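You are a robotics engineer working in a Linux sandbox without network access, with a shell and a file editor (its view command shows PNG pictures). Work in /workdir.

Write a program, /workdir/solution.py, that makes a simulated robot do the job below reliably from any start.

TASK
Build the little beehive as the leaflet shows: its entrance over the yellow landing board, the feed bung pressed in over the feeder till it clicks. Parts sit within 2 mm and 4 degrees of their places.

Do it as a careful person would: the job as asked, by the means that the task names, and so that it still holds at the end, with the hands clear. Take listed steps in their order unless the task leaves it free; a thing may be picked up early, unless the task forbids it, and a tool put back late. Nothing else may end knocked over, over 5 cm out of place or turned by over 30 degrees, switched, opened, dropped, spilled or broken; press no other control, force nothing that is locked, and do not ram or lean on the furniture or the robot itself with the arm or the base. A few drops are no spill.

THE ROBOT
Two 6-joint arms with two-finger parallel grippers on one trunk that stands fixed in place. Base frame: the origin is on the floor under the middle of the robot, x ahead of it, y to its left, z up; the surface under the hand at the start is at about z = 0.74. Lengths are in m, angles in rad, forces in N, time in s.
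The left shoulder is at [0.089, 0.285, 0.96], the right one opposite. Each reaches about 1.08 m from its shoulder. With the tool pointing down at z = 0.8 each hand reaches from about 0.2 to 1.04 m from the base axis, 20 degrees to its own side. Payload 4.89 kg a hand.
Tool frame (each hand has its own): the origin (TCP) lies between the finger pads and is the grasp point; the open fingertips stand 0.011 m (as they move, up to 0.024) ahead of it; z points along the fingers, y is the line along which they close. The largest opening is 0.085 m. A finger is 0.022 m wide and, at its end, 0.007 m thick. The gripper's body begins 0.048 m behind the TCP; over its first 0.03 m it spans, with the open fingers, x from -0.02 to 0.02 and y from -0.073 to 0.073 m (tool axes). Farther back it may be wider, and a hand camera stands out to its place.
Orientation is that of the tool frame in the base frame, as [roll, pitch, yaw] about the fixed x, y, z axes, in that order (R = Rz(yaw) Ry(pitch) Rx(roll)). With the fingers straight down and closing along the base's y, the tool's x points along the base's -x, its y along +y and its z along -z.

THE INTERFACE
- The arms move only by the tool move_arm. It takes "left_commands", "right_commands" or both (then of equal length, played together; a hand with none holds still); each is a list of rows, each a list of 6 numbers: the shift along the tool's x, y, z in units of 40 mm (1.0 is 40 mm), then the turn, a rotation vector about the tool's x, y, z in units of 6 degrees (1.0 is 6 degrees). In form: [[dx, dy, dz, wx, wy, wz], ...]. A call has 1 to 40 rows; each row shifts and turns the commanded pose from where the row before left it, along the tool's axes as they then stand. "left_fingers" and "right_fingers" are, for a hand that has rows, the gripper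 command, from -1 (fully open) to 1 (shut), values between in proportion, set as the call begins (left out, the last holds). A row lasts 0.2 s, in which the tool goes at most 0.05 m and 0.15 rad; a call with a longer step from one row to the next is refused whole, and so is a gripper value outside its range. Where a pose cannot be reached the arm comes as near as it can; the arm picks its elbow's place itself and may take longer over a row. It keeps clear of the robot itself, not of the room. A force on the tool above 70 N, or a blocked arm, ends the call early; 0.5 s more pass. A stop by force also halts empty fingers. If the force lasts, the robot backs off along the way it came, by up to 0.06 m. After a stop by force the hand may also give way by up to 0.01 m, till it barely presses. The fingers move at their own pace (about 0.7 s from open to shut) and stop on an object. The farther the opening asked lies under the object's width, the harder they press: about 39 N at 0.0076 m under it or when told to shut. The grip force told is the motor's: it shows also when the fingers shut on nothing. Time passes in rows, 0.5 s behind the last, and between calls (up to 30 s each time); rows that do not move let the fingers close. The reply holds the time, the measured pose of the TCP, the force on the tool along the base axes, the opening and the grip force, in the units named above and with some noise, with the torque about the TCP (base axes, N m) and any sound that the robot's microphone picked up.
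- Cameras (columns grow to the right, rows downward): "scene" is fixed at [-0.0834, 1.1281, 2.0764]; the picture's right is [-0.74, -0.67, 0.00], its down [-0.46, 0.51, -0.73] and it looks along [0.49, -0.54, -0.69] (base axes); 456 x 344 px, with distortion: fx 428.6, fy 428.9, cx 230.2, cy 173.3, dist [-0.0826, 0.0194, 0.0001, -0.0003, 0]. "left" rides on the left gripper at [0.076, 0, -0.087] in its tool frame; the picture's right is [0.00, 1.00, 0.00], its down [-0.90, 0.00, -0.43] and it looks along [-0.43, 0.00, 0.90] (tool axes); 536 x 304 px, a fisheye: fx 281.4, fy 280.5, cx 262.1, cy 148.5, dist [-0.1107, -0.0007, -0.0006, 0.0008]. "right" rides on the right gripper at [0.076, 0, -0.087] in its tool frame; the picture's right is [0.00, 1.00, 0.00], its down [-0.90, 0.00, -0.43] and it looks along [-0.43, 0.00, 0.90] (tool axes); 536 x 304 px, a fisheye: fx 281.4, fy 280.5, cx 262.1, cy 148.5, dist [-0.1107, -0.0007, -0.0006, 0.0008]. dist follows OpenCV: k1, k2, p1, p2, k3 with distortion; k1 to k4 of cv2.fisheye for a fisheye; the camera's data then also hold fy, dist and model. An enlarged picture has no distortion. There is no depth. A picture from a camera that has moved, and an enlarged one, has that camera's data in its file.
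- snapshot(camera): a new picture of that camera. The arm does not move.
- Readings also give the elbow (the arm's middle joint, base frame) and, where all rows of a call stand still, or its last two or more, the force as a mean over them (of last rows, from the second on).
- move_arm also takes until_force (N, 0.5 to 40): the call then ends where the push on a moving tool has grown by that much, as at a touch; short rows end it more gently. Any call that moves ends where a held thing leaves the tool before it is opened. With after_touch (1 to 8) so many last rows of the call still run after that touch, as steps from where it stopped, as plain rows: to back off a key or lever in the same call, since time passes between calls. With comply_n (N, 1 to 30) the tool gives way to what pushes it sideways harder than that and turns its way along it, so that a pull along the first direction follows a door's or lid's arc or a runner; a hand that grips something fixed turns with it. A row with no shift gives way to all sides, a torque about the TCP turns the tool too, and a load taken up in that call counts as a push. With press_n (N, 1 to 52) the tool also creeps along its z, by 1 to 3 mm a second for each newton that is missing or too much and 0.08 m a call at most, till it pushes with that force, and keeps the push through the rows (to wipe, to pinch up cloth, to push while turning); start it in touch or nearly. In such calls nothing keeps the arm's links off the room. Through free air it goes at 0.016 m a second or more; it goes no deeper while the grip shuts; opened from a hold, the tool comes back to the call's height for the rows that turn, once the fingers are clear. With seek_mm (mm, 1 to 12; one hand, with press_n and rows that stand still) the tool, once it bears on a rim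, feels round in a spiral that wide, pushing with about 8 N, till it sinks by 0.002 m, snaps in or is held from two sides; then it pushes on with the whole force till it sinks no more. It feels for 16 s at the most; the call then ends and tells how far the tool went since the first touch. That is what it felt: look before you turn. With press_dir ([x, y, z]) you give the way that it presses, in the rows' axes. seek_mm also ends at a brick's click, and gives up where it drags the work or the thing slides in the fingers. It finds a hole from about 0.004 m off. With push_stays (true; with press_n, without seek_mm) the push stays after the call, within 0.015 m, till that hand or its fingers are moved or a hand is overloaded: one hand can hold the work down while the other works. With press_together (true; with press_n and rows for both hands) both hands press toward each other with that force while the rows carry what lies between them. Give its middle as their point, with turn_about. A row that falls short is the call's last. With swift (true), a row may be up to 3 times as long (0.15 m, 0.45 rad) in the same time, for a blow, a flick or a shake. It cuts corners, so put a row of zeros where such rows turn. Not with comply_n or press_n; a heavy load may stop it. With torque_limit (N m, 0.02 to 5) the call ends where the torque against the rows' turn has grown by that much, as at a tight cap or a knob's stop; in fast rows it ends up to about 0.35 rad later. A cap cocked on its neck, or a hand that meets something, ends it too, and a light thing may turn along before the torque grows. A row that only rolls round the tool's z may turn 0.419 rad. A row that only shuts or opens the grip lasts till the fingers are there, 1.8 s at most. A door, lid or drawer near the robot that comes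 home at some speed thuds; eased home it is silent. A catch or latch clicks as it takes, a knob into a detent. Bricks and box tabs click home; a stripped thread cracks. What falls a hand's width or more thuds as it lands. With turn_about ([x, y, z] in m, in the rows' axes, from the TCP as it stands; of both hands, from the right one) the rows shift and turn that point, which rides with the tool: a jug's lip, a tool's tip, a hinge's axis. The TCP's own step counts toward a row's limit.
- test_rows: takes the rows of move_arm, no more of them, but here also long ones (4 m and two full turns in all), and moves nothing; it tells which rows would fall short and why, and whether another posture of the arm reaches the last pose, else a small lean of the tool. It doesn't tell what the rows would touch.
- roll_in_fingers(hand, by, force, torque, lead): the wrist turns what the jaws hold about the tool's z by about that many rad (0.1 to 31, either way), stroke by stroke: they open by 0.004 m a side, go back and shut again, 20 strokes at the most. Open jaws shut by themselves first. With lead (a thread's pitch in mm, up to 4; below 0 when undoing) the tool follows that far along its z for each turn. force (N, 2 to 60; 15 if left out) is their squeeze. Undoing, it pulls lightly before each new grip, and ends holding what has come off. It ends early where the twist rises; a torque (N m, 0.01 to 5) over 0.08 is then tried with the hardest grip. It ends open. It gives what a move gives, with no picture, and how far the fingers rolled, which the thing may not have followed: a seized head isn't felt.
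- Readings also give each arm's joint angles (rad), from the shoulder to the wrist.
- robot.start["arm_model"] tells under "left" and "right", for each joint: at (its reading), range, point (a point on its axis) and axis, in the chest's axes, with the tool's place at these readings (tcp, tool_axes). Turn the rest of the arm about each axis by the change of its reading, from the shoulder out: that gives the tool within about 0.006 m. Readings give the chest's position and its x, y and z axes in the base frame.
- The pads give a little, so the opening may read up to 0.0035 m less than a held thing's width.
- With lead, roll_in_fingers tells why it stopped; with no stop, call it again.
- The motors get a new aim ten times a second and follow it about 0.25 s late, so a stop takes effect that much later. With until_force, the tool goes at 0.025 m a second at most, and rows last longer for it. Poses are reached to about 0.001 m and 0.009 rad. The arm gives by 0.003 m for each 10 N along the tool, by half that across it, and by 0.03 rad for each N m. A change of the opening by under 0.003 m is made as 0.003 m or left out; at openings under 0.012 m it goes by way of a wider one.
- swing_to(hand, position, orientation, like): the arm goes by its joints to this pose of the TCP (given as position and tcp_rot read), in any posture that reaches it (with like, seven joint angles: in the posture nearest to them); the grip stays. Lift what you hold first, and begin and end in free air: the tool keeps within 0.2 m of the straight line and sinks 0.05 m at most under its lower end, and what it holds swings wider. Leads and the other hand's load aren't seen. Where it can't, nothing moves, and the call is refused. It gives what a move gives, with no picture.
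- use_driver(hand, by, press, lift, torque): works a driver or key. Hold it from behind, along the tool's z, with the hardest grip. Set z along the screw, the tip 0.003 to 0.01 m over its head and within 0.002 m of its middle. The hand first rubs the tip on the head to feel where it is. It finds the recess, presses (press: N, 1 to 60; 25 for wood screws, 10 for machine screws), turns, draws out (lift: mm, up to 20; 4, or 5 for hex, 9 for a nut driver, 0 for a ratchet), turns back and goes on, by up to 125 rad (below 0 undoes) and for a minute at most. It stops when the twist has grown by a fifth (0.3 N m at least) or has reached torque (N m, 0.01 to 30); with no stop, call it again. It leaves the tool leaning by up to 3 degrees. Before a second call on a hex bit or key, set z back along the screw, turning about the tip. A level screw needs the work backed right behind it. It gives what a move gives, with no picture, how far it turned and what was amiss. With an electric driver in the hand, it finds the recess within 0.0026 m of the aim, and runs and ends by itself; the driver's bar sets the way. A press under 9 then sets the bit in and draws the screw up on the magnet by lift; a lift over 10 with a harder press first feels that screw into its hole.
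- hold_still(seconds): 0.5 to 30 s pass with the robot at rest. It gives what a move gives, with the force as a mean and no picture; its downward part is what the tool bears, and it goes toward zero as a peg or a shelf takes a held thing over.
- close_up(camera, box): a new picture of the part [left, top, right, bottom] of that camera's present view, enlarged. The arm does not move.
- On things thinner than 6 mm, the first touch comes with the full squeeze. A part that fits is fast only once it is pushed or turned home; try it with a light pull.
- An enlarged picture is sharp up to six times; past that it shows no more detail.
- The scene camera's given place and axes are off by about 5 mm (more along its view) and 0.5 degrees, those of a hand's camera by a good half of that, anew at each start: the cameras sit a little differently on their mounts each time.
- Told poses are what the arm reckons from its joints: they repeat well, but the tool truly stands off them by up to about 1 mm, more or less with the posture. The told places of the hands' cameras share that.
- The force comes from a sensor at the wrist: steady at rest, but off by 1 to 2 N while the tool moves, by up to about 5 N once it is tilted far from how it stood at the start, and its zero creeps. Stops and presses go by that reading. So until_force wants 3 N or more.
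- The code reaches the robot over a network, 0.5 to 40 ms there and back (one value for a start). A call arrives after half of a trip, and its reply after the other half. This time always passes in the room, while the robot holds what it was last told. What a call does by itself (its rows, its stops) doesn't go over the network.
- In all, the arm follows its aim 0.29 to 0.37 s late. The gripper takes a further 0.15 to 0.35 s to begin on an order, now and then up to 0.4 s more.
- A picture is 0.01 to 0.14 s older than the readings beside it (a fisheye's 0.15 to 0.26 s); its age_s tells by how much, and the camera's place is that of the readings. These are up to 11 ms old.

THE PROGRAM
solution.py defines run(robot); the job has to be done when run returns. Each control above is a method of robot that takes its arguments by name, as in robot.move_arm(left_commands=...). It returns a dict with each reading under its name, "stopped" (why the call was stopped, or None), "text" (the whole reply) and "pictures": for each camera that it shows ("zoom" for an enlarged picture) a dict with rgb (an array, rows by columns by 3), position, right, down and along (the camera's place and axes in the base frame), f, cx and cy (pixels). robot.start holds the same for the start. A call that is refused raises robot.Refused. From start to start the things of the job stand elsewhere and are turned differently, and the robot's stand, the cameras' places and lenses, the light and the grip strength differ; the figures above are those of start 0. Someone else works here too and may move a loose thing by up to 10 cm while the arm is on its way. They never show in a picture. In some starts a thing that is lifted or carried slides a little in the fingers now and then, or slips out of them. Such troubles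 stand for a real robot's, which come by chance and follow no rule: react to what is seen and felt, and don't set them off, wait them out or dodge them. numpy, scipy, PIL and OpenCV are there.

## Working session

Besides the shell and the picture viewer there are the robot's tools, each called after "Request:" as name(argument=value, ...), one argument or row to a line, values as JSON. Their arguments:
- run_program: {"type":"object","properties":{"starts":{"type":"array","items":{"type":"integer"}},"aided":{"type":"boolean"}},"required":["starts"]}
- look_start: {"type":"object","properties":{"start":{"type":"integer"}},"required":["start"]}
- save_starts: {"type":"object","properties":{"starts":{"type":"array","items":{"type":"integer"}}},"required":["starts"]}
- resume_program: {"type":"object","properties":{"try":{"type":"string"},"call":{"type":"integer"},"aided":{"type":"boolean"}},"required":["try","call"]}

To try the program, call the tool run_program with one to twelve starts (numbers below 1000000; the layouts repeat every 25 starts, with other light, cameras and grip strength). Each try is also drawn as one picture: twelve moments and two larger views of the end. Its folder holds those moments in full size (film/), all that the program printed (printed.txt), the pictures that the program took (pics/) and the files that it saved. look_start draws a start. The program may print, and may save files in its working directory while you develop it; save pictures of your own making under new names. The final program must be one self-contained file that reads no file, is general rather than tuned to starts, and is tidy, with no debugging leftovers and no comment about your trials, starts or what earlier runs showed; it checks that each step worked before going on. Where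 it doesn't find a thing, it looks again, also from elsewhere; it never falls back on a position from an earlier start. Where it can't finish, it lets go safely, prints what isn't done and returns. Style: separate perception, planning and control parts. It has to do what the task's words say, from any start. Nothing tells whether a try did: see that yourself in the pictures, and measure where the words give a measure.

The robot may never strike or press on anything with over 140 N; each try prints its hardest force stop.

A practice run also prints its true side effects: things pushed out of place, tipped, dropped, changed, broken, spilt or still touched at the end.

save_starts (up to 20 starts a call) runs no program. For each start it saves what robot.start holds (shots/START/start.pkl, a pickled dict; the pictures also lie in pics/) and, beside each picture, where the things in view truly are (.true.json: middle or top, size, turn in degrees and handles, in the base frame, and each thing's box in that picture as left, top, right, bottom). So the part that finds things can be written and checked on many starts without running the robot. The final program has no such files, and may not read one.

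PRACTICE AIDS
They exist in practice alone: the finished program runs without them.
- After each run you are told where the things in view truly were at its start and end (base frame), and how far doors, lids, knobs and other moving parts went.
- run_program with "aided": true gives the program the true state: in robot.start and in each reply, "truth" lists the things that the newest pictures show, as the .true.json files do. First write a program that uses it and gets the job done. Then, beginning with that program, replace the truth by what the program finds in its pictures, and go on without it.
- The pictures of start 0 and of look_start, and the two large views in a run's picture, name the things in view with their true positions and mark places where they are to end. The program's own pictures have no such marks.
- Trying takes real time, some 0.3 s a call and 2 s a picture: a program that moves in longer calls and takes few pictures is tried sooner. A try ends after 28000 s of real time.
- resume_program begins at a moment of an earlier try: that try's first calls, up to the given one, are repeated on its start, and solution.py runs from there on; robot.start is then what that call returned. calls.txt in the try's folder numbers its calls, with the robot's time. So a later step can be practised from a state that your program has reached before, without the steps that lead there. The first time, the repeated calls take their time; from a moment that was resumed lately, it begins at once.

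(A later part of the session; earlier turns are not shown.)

```bash
cd /workdir; ls; ls src dev; wc -l src/*.py; cat build.sh; ls runs 2>/dev/null | tail
```

```text
build.sh
dev
pics
runs
shots
solution.py
src
src_014
src_017
src_018
src_020
src_022
src_023
src_024
src_025
src_026
start0
dev:
__pycache__
base.py
c33.py
c34.py
c35.py
cal2.py
cal3.py
calib0.py
debug.py
dims.py
dims2.py
drops.py
e1.py
e10.py
e11.py
e12.py
e13.py
e14.py
e2.py
e3.py
e4.py
e5.py
e6.py
e9.py
ed.py
exp_head.py
ff.py
ff2.py
fing.py
fing2.py
fing3.py
hh.py
hh2.py
hh3.py
load.py
mkdrop.sh
mkres.py
mont.py
pl.py
pl2.py
q1.py
q2.py
q3.py
q4.py
r1.py
refit.py
resume_tail.py
rv.py
slides.py
st.py
st2.py
t1.py
t2.py
t3.py
t4.py
t5.py
t6.py
tb.py
tidy1.py
up.py
v.py
v1.py
v2.py
v3.py
z.py

src:
10_geometry.py
20_shape.py
21_parts.py
22_catalogue.py
30_vision.py
31_search.py
32_scene.py
33_hold.py
40_kinematics.py
41_planner.py
42_router.py
50_arms.py
51_skills.py
60_job.py
   135 src/10_geometry.py
   150 src/20_shape.py
    68 src/21_parts.py
   164 src/22_catalogue.py
   331 src/30_vision.py
   154 src/31_search.py
   359 src/32_scene.py
    85 src/33_hold.py
    75 src/40_kinematics.py
   317 src/41_planner.py
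    68 src/42_router.py
   112 src/50_arms.py
   341 src/51_skills.py
   190 src/60_job.py
  2549 total
#!/bin/bash
cd /workdir
if [ "$1" = final ]; then cat src/*.py | grep -v '#DEBUG' > solution.py; else cat src/*.py dev/debug.py > solution.py; fi
python3 -c "import ast;ast.parse(open('/workdir/solution.py').read())"
027_start63
027_start64
027_start65
027_start66
027_start67
027_start69
027_start77
027_start78
028_start69
029_start69
```

```bash
cd /workdir; cat src/60_job.py src/51_skills.py
```

```text
# ======================================================================================
# Control: the job
# ======================================================================================

TRIES = 16
EASY_MOVE = 4.0


class Builder:
    """Works through the leaflet. After a mishap it makes the hands free, looks again and plans anew."""

    def __init__(self, robot):
        self.arms, self.scene = Arms(robot), Scene()
        self.planner = Planner(self.scene)
        self.skills = Skills(self.arms, self.scene, self.planner)
        self.placed = {}
        self.clicks_before = 0

    def build(self):
        """Does the whole job, or as much of it as can be done."""
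        jobs = [("finding the parts", self.take_stock), ("placing the floor", self.place_floor)]
        jobs += [(f"fitting the {step.kind.name}", functools.partial(self.do_step, step)) for step in STEPS]
        try:
            while jobs:
                self.persist(jobs[0][1])
                del jobs[0]
            print("The hive is built.")
        except Mishap as mishap:
            print(f"Giving up, as {mishap}. Not done:", ", ".join(name for name, _ in jobs))
        finally:
            self.withdraw()

    def persist(self, action):
        """Calls the action until it tells that it is done."""
        mishaps = []
        for _ in range(TRIES):
            self.skills.grips_used.clear()
            try:
                self.recover(doubtful=len(mishaps) > 1 and str(mishaps[-1]) == str(mishaps[-2]))
                if action():
                    return
            except Mishap as mishap:
                print("Trying again, as", mishap)
                dbg('MISHAP', mishap, self.arms.state['clock']) #DEBUG
                mishaps.append(mishap)
                self.planner.failures.update(self.skills.grips_used)
                if mishap.lost:
                    mishap.lost.lose()
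        raise mishaps[-1] if mishaps else Mishap("too many moves were needed")

    def recover(self, doubtful):
        """Frees the hands and looks for what is lost: close by first, then, or if the scene is in doubt, everywhere."""
        for hand in list(self.skills.holds):
            self.skills.put_back(hand)
        for thing in self.scene.missing:
            if thing.loose and thing.trail is not None:
                self.skills.look_for(thing)
        if self.scene.things and (doubtful or self.scene.missing):
            for hand in HANDS:
                self.skills.park(hand)
            self.scene.revise(self.skills.survey())
        for thing in self.scene.known:
            if thing.loose and thing.faint:
                self.skills.confirm(thing)
        if self.scene.missing:
            thing = self.scene.missing[0]
            raise Mishap(f"the {thing.kind.name} is not to be seen", thing)

    def withdraw(self):
        """Lets go of what is still held, as gently as can be, and takes the hands out of the way."""
        for hand in HANDS:
            with contextlib.suppress(Mishap):
                if hand in self.skills.holds:
                    self.skills.move(hand, shifted(self.arms.aim[hand], -0.4 * UP), step=0.005, until_force=6)
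                    self.skills.let_go(hand, self.skills.holds[hand].grip.opening)
            with contextlib.suppress(Mishap):
                self.skills.park(hand)

    def take_stock(self):
        if not self.scene.take_stock(self.skills.survey()):
            raise Mishap("the rack with the frames is not to be seen")
        dbg_scene(self) #DEBUG
        return True

    def shift(self, thing, move):
        """Makes the move. If there is none, slides the thing to where it can be taken."""
        if move:
            dbg(f'shift {thing.kind.name} {move.hand} to {move.goal[:2, 3].round(3)} tilt {tilt_of(move.goal) / DEG:.0f} cost {move.cost:.1f}') #DEBUG
            self.skills.take(thing, move)
            self.skills.lift(move.hand)
            self.skills.set_down(move.hand, move.goal)
            return
        sliding = self.planner.slide(thing)
        if sliding is None:
            raise Mishap(f"there is no way to move the {thing.kind.name}", thing)
        self.skills.slide(thing, *sliding)

    def pull_nearer(self, thing):
        """Drags a far thing into easy reach. Tells whether there was a way."""
        move = self.planner.drag(thing) if any(not grip.balanced for grip in thing.kind.grips) else None
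        if move:
            dbg(f'drag {thing.kind.name} {move.hand} to {move.goal[:2, 3].round(3)} cost {move.cost:.1f}') #DEBUG
            self.skills.take(thing, move)
            self.skills.drag(move.hand, move.goal)
        return bool(move)

    def place_floor(self):
        """Clears a site that both arms reach and stands the floor there. Each call makes one move."""
        floor, planner = self.scene.of(HIVE_FLOOR)[0], self.planner
        pickups = planner.pickups(floor)
        if (not pickups or pickups[0][0] > 0.75 * EASY_MOVE) and self.pull_nearer(floor):
            return False
        if planner.site is None:
            planner.site = planner.choose_site()
            if planner.site is None:
                raise Mishap("there is no room to build")
            dbg('site', planner.site[:2, 3].round(3), round(yaw_of(planner.site) / DEG)) #DEBUG
        blockers = planner.in_the_way()
        for thing in blockers:
            move = planner.set_aside(thing)
            if move:
                self.shift(thing, move)
                return False
        if blockers:
            planner.immovable, planner.site = planner.immovable + blockers, None
            return False
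        if distance(floor.pose, planner.site) > 5 * MM or turn_between(floor.pose, planner.site) > 5 * DEG:
            self.shift(floor, planner.transfer(floor, [planner.site]))
        floor.built = True
        return True

    def do_step(self, step):
        """Builds the step's part in, or makes one move that this needs. Tells whether the step is done."""
        if step not in self.placed or not self.placed[step][0].built:
            goals = step.goals(self.scene.of(step.host)[0].pose)
            thing = min((thing for thing in self.scene.of(step.kind) if thing.loose),
                        key=lambda thing: (distance(thing.pose, goals[0]) > 0.06, not self.planner.pickups(thing)))
            goal = min(goals, key=lambda goal: turn_between(goal, thing.pose))
            fell_into_seat = distance(thing.pose, goal) < 3 * MM and turn_between(thing.pose, goal) < 3 * DEG
            if fell_into_seat and thing.kind is WAX_FRAME:
                thing.pose, thing.built, self.placed[step] = goal, True, (thing, None)
                return True
            moves = self.prepare(thing, goals, step)
            if not moves:
                return False
            self.build_in(thing, step, *moves)
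        return not step.clicks or self.click_home(*self.placed[step])

    def prepare(self, thing, goals, step):
        """The moves that take the thing and that put it in. None if it had to be moved to a better place first."""
        move = self.planner.transfer(thing, goals, step)
        if (not move or move.cost > EASY_MOVE) and self.pull_nearer(thing):
            return None
        moves = (move, move) if move else self.planner.hand_over(thing, goals, step)
        if not moves:
            move = self.planner.set_aside(thing, lambda: self.planner.transfer(thing, goals, step))
            self.shift(thing, move or self.planner.set_aside(thing))
        return moves

    def build_in(self, thing, step, taking, putting):
        host, hand = self.scene.of(step.host)[0], putting.hand
        dbg(f'STEP {thing.kind.name} {hand} tilt {180 - tilt_of(putting.goal @ putting.grip.tool) / DEG:.0f} cost {putting.cost:.1f} t={self.arms.state["clock"]}') #DEBUG
        seat = inverse(host.pose) @ putting.goal
        if step.covers and gap(thing.shape, thing.pose, host.shape, host.pose) > 5 * MM:
            self.skills.look_over(hand, host, putting.goal @ putting.grip.tool, WIDEST)
        self.skills.take(thing, taking)
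        self.skills.lift(taking.hand)
        if taking is not putting:
            self.skills.pass_over(taking, putting)
        self.clicks_before = self.arms.clicks
        goal = self.skills.fit_in(dataclasses.replace(putting, goal=host.pose @ seat), step, host)
        self.skills.let_go(hand, putting.grip.width + LET_GO)
        thing.pose, thing.built = goal, True
        self.placed[step] = thing, hand
        self.skills.inspect(hand, thing)

    def click_home(self, thing, hand):
        """Presses the thing until it has clicked and is down in its seat."""
        for force in (34, 40):
            proud = self.skills.press_home(hand, thing, force)
            if self.arms.clicks > self.clicks_before and abs(proud) < 4 * MM:
                return True
        if abs(proud) > 1.5 * MM:
            raise Mishap(f"the {thing.kind.name} doesn't click home", thing)
        return True


def run(robot):
    robot = dbg_start(robot) #DEBUG
    Builder(robot).build()
# ======================================================================================
# Control: looking, taking and putting
# ======================================================================================

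HOVER = 10 * MM
SLIP_LAG = 0.07  # about how far the hand goes on before a slip is felt
SEARCH_OFFSETS = MM * np.array([(0, 0), (0, 0), (1.3, 0), (-1.3, 0), (0, 1.3), (0, -1.3),
                                (1.6, 1.6), (-1.6, -1.6), (1.6, -1.6), (-1.6, 1.6)])


def survey_stations(number):
    """Poses of both hands from which they see the whole table, some of them turned, as calibrating needs.
    Each number gives somewhat different ones."""
    ahead, aside, lower = np.array([(0, 0, 0), (0.04, 0.05, 0.04), (-0.04, -0.04, 0.03)])[number % 3]
    spots = (0.65, 0, 0.44, -0.12), (0.65, 0, 0.14, -0.36), (0.85, 6, 0.14, -0.38), (0.85, 6, 0.44, -0.12)
    straight = [{hand: pose([x + ahead, y + aside, 1.08 - lower], rot_y(-tilt * DEG) @ TOOL_DOWN)
                 for hand, y in zip(HANDS, ys)} for x, tilt, *ys in spots]
    turned = [{hand: looking_at([0.76 + ahead, SIDE[hand] * 0.25 + aside, 0.8], 0.3, heading * DEG, 15 * DEG)
               for hand in HANDS} for heading in (85, -85)]
    return straight + turned


class Skills:
    """Single actions, each of which checks its own outcome and raises Mishap where that is wrong."""

    def __init__(self, arms, scene, planner):
        self.arms, self.scene, self.planner = arms, scene, planner
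        self.holds = {}
        self.grips_used = []
        self.surveys = itertools.count()

    # ---- moving about

    def move(self, hand, *targets, **options):
        """Moves on straight lines and keeps track of what the hand holds."""
        start, hold = self.arms.tool(hand), self.holds.get(hand)
        stopped = self.arms.move(hand, *targets, **options)
        if hold:
            hold.thing.pose = self.arms.tool(hand) @ hold.in_hand
            if self.arms.opening(hand) < hold.opening - min(0.6 * hold.opening, 4 * MM):
                del self.holds[hand]
                back = (start - self.arms.tool(hand))[:3, 3] * [1, 1, 0]
                hold.thing.pose = shifted(hold.thing.pose, back * SLIP_LAG / (np.linalg.norm(back) + SLIP_LAG))
                self.arms.move(hand, shifted(self.arms.aim[hand], 0.03 * UP), width=hold.grip.opening)
                raise Mishap(f"the {hold.thing.kind.name} slipped out of the fingers", hold.thing)
        return stopped

    def travel(self, hand, tool, width=None):
        """Goes to the tool pose on a clear path."""
        hold = self.holds.get(hand)
        opening = max(self.arms.opening(hand), width or 0)
        router = Router(self.planner, hand, opening, hold and hold.thing, hold and hold.in_hand)
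        for _ in range(3):
            way = router.route(self.arms.aim[hand], tool)
            if way or self.move(hand, router.way_out(self.arms.aim[hand]), step=0.005, until_force=6):
                break
        if way is None:
            raise Mishap(f"there is no clear path for the {hand} hand")
        stopped = self.move(hand, *way, step=0.025 if hold else 0.04, width=width)
        if stopped or distance(self.arms.tool(hand), tool) > 6 * MM:
            raise Mishap(f"the {hand} hand fell short ({stopped})")

    def park(self, hand):
        if distance(self.arms.aim[hand], PARKED[hand]) > 0.01:
            self.travel(hand, PARKED[hand])

    def steered(self, hand, tool):
        """The pose to command so that the tool, which stands a little off its command, gets to this one."""
        return tool @ inverse(self.arms.tool(hand)) @ self.arms.aim[hand]

    # ---- looking

    def look(self, hand, points=None):
        return self.scene.veil([self.arms.picture(hand, points)])

    def survey(self):
        """Pictures of the whole table. Both hands have to be empty and high up."""
        views = []
        for station in survey_stations(next(self.surveys)):
            self.arms.move_both(station, WIDEST)
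            views += [self.arms.picture(hand) for hand in HANDS]
        self.arms.move_both(PARKED)
        return views

    def look_over(self, hand, thing, tool, opening):
        """Measures a resting thing from the side and from behind the tool pose."""
        self.park(other_hand(hand))
        behind, views = self.planner.viewpoint(hand, thing, tool, opening), []
        for station in (self.planner.side_view(hand, thing, behind, opening), behind):
            if station is not None:
                self.travel(hand, station, opening)
                views = self.look(hand) + views
        if not self.scene.update(thing, views, not thing.built):
            raise Mishap(f"the {thing.kind.name} is not where it was", thing)

    def look_around(self, thing, place):
        """Close pictures of the place from several sides; none if no hand gets there."""
        (hand, stations), views = self.planner.lookouts(thing, place), []
        for station in stations:
            self.park(other_hand(hand))
            self.travel(hand, station, WIDEST)
            views += self.look(hand)
        return views

    def look_for(self, thing):
        """Looks closely where a lost thing may have landed and, unless that settles it, at what looked most like it."""
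        best, trail = (0.0, None), thing.trail
        for _ in range(2):
            views = self.look_around(thing, self.scene.fallen(thing.shape, trail))
            if not views:
                break
            quality, trail = self.scene.search_fallen(thing, views, trail)
            dbg_fit(f'fallen h{height_over_table(thing.shape, trail) / MM:.0f} tilt {tilt_of(trail) / DEG:.0f}', thing, trail, views, quality) #DEBUG
            best = max(best, (quality, trail), key=first)
            if quality > PLAIN_MATCH:
                break
        if best[0] > thing.least_new_match:
            thing.pose, thing.lost = best[1], False

    def confirm(self, thing):
        """Looks closely at a thing that showed only faintly."""
        thing.faint = False
        views = self.look_around(thing, thing.pose)
        if views and not self.scene.update(thing, views, may_have_moved=True):
            raise Mishap(f"the {thing.kind.name} is not where it seemed to be", thing)

    def sight_held(self, hand, points=None):
        """Measures how the held thing sits in the fingers now. Tells whether it was seen there."""
        views = self.look(hand, points)
        return self.holds[hand].measure(self.arms.tool(hand), views)

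    def inspect(self, hand, thing):
        """Checks that a thing just built in still shows at its seat now that the fingers are off it."""
        views = self.look(hand)
        places = thing.pose, fit_resting(thing.kind, thing.shape, thing.pose, views, STANDING_NEAR)
        dbg_fit('inspect', thing, places[1], views, match(thing.shape, places[1], views), self.scene.of(HIVE_FLOOR)[0].pose) #DEBUG
        if not any(is_there(thing.shape, place, views, FAIR_MATCH) for place in places):
            raise Mishap(f"the {thing.kind.name} doesn't show at its seat", thing)

    # ---- taking and letting go

    def take(self, thing, move):
        """Looks at the thing from close by and takes it."""
        hand, grip, expected = move.hand, move.grip, thing.pose
        self.grips_used.append((thing, hand, grip))
        self.look_over(hand, thing, thing.pose @ grip.tool, grip.opening)
        if distance(thing.pose, expected) > 15 * MM or turn_between(thing.pose, expected) > 12 * DEG:
            raise Mishap(f"the {thing.kind.name} has moved")
        if self.planner.access(hand, thing, thing.pose, grip, grip.opening, 0) == np.inf:
            raise Mishap(f"the {thing.kind.name} needs another grip")
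        self.grasp(hand, thing, grip)
        views = self.look(hand, apply(thing.pose, thing.shape.corners * 1.2))
        if not self.holds[hand].gauge(self.arms.tool(hand), views):
            self.let_go(hand, grip.opening)
            raise Mishap(f"the {thing.kind.name} doesn't sit in the fingers as it should", thing)

    def grasp(self, hand, thing, grip):
        tool = thing.pose @ grip.tool
        self.move(hand, backed(tool, 0.045))
        if self.move(hand, backed(tool, -5 * MM * grip.shallow), step=0.004, until_force=4 if grip.shallow else 6):
            short = (inverse(self.arms.tool(hand)) @ tool)[2, 3]
            self.move(hand, backed(self.arms.tool(hand), 0.5 * MM if short < 2.5 * MM else 0.06))
            if short >= 2.5 * MM:
                raise Mishap(f"the fingers met something on their way to the {thing.kind.name}")
        opening = self.arms.set_fingers(hand, 0)
        if not max(grip.width - 4.5 * MM, 1.5 * MM) < opening < grip.width + 2.5 * MM:
            self.let_go(hand, grip.opening)
            raise Mishap(f"the fingers missed the {thing.kind.name}")
        slack = inverse(self.arms.tool(hand)) @ tool
        left_by_pads = pose(slack[:3, 3] * [1, 0, 1], rot_y(rot_vector(slack[:3, :3])[1]))
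        self.holds[hand] = Hold(thing, grip, left_by_pads @ inverse(grip.tool), opening, thing.pose)
        thing.trail = None

    def let_go(self, hand, width):
        self.holds.pop(hand, None)
        self.arms.set_fingers(hand, max(width, 13 * MM))
        self.move(hand, backed(self.arms.aim[hand], 0.03), step=0.01)
        self.move(hand, backed(self.arms.aim[hand], 0.05))

    def lift(self, hand):
        hold = self.holds[hand]
        if self.move(hand, shifted(self.arms.aim[hand], LIFT_OFF * UP), step=0.004, until_force=15):
            self.lower(hand, hold.origin, 3)
            self.let_go(hand, hold.grip.opening)
            raise Mishap(f"the {hold.thing.kind.name} is stuck", hold.thing)

    def drag(self, hand, goal):
        hold = self.holds[hand]
        way = (goal - hold.thing.pose)[:3, 3] + 0.7 * MM * UP
        self.move(hand, shifted(self.arms.aim[hand], way), step=0.005, until_force=15)
        self.let_go(hand, hold.grip.opening)
        hold.thing.pose[2, 3] = goal[2, 3]

    def pass_over(self, giving, taking):
        """Hands the held thing over to the other hand."""
        giver, taker, hold = giving.hand, taking.hand, self.holds[giving.hand]
        thing = hold.thing
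        self.grips_used.append((thing, taker, taking.grip))
        self.travel(giver, self.tool_for(giver, giving.goal))
        self.sight_held(giver, apply(thing.pose, thing.shape.corners * 1.3))
        self.travel(taker, backed(thing.pose @ taking.grip.tool, 0.07), taking.grip.opening)
        views = self.look(taker, apply(thing.pose, thing.shape.corners * 1.3))
        views[0].hidden.append((hand_shape(hold.opening), self.arms.tool(giver)))
        place = fit_pose(thing.shape, thing.pose, views, IN_OTHER_HAND, axes=self.arms.tool(taker)[:3, :3])
        dbg_fit('taker', thing, place, views, match(thing.shape, place, views)) #DEBUG
        if match(thing.shape, place, views) > POOR_MATCH:
            thing.pose = place
        self.grasp(taker, thing, taking.grip)
        self.let_go(giver, giving.grip.opening + 8 * MM)
        self.park(giver)

    # ---- putting

    def tool_for(self, hand, place):
        return place @ inverse(self.holds[hand].in_hand)

    def lower(self, hand, goal, force, beyond=5 * MM, step=3 * MM):
        """Lowers the held thing straight down until it bears with that force, or is `beyond` the goal.
        Returns how far over the goal it is then, and whether it bears."""
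        thing = self.holds[hand].thing

        def over():
            return (apply(thing.pose, thing.shape.centre) - apply(goal, thing.shape.centre))[2]

        lowest = shifted(self.arms.aim[hand], -(over() + beyond) * UP)
        bears = self.move(hand, lowest, step=step, until_force=force + 10 * thing.kind.mass)
        return over(), bool(bears)

    def sink(self, hand, goal, depth, beyond, seated):
        """Lowers the held thing into an opening `depth` deep, most gently past the rim.
        Returns how far over the goal it stops."""
        if depth > 12 * MM:
            over, bears = self.lower(hand, goal, 3, 3 * MM - depth, MM)
            if bears:
                return over
        over, bears = self.lower(hand, goal, 5, beyond)
        if bears and seated < over < depth - 4 * MM:
            over, _ = self.lower(hand, goal, 11, beyond)
        return over

    def set_down(self, hand, goal):
        """Stands the held thing on the table and lets go."""
        hold = self.holds[hand]
        self.travel(hand, self.tool_for(hand, shifted(goal, LIFT_OFF * UP)))
        self.sight_held(hand)
        self.move(hand, self.steered(hand, self.tool_for(hand, shifted(goal, 0.8 * LIFT_OFF * UP))), step=0.01)
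        self.lower(hand, goal, 3, 8 * MM)
        self.let_go(hand, hold.grip.opening)
        hold.thing.pose = goal

    def put_back(self, hand):
        """Makes the hand free: what it holds goes back to the rack or onto the table."""
        hold = self.holds[hand]
        self.park(other_hand(hand))
        if hold.thing.kind in (WAX_FRAME, DIVISION_BOARD) and self.put_in_rack(hand):
            return
        move = self.planner.way_down(hand, hold.thing, hold.grip, hold.origin)
        if move is None:
            raise Mishap(f"there is no place to put the {hold.thing.kind.name} down")
        self.set_down(hand, move.goal)

    def put_in_rack(self, hand):
        """Stands the held thing where it stood in the rack. Tells whether it went in."""
        hold, rack = self.holds[hand], self.scene.of(FRAME_RACK)[0]
        if not stands_in(rack, hold.thing.shape, hold.origin):
            return False
        self.travel(hand, self.tool_for(hand, shifted(hold.origin, 0.03 * UP)))
        for aside in (0, 2, -2, 4, -4):
            self.sight_held(hand)
            goal = shifted(hold.origin, aside * MM * rack.pose[:3, 0])
            self.line_up(hand, goal, np.array([24, 19]) * MM)
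            if self.lower(hand, goal, 5)[0] < 9 * MM:
                self.let_go(hand, hold.grip.opening)
                hold.thing.pose = goal
                return True
            self.move(hand, shifted(self.arms.aim[hand], 12 * MM * UP), step=0.005)
        return False

    def line_up(self, hand, place, heights):
        """Brings the held thing over the place, through these heights, so that its foot is exactly over it."""
        self.move(hand, self.steered(hand, self.tool_for(hand, shifted(place, heights[0] * UP))), step=0.01)
        for height in heights[1:]:
            off = (shifted(place, height * UP) - self.holds[hand].thing.pose)[:3, 3]
            self.move(hand, shifted(self.arms.aim[hand], off), step=0.004)

    def sight_over_seat(self, hand, step, host, goal):
        """Measures the held thing and its host in one picture, so that the camera's errors cancel."""
        thing = self.holds[hand].thing
        around = [apply(place, thing.shape.corners * 1.2) for place in (thing.pose, goal)]
        views = self.look(hand, np.vstack(around + [apply(host.pose, host.shape.corners * 0.5)]))
        if not self.holds[hand].measure(self.arms.tool(hand), views):
            raise Mishap(f"the {thing.kind.name} doesn't sit in the fingers as it should")
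        if not step.covers and not self.scene.update(host, views):
            raise Mishap(f"the {host.kind.name} is not where it was", host)

    def fit_in(self, move, step, host):
        """Brings the held thing over its seat in the host and lowers it in. Returns the seat's pose."""
        hand, depth = move.hand, step.depth * MM
        seat = inverse(host.pose) @ move.goal
        hover = (depth + HOVER) * UP + host.pose[:3, :3] @ np.multiply(step.stand_off, MM)
        seated = depth / 2 if step.clicks else 1.5 * MM if move.drop else np.clip(depth / 10, 2 * MM, 4 * MM)
        self.travel(hand, self.tool_for(hand, shifted(move.goal, hover + 8 * MM * UP)))
        for offset in SEARCH_OFFSETS:
            self.move(hand, self.tool_for(hand, shifted(host.pose @ seat, hover)), step=0.01)
            self.sight_over_seat(hand, step, host, host.pose @ seat)
            goal = host.pose @ seat
            self.line_up(hand, shifted(goal, host.pose[:3, :2] @ offset), depth + np.array([7, 4.5, 2.5]) * MM)
            over = self.sink(hand, shifted(goal, move.drop * UP), depth - move.drop, 0 if move.drop else 9 * MM, seated)
            dbg(f'  lowered: over {over / MM:.1f} of {step.depth}, off {((inverse(goal) @ self.holds[hand].thing.pose)[:2, 3] / MM).round(1)} F {self.arms.force(hand)}') #DEBUG
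            if -8 * MM < over < seated:
                return goal
            self.move(hand, shifted(self.arms.aim[hand], (depth - over - move.drop + 5 * MM) * UP), step=0.005)
            if over < 0:
                raise Mishap(f"the {step.kind.name} meets nothing at its seat", host)
        raise Mishap(f"the {step.kind.name} doesn't go in", host)

    def press(self, hand, tool, force):
        """Comes down on the tool pose with shut fingers, until they press with that force."""
        self.park(other_hand(hand))
        self.travel(hand, shifted(tool, 0.03 * UP), 0)
        self.move(hand, shifted(tool, -0.022 * UP), step=0.002, until_force=force)

    def press_home(self, hand, thing, force):
        """Presses on the middle of the thing. Returns how far it stands proud of its seat then."""
        tool = self.planner.press_pose(hand, thing)
        if tool is None:
            raise Mishap(f"the {thing.kind.name} is out of reach")
        self.press(hand, tool, force)
        proud = (self.arms.tool(hand) - tool)[2, 3]
        dbg(f'  pressed to {proud / MM:.1f}', self.arms.clicks) #DEBUG
        self.move(hand, shifted(tool, 0.04 * UP))
        return proud

    def slide(self, thing, hand, tool, way):
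        """Slides a thing that lies flat over the table, with the fingertips pressed on it. It lags a little."""
        dbg(f'slide {thing.kind.name} {hand} by {(way / MM).round()}') #DEBUG
        self.press(hand, tool, 4)
        self.move(hand, self.arms.aim[hand], press_n=5)
        self.move(hand, shifted(self.arms.aim[hand], way), step=0.004, press_n=5)
        self.move(hand, shifted(tool, way + 0.04 * UP))
        thing.pose = shifted(thing.pose, 0.85 * way)
```

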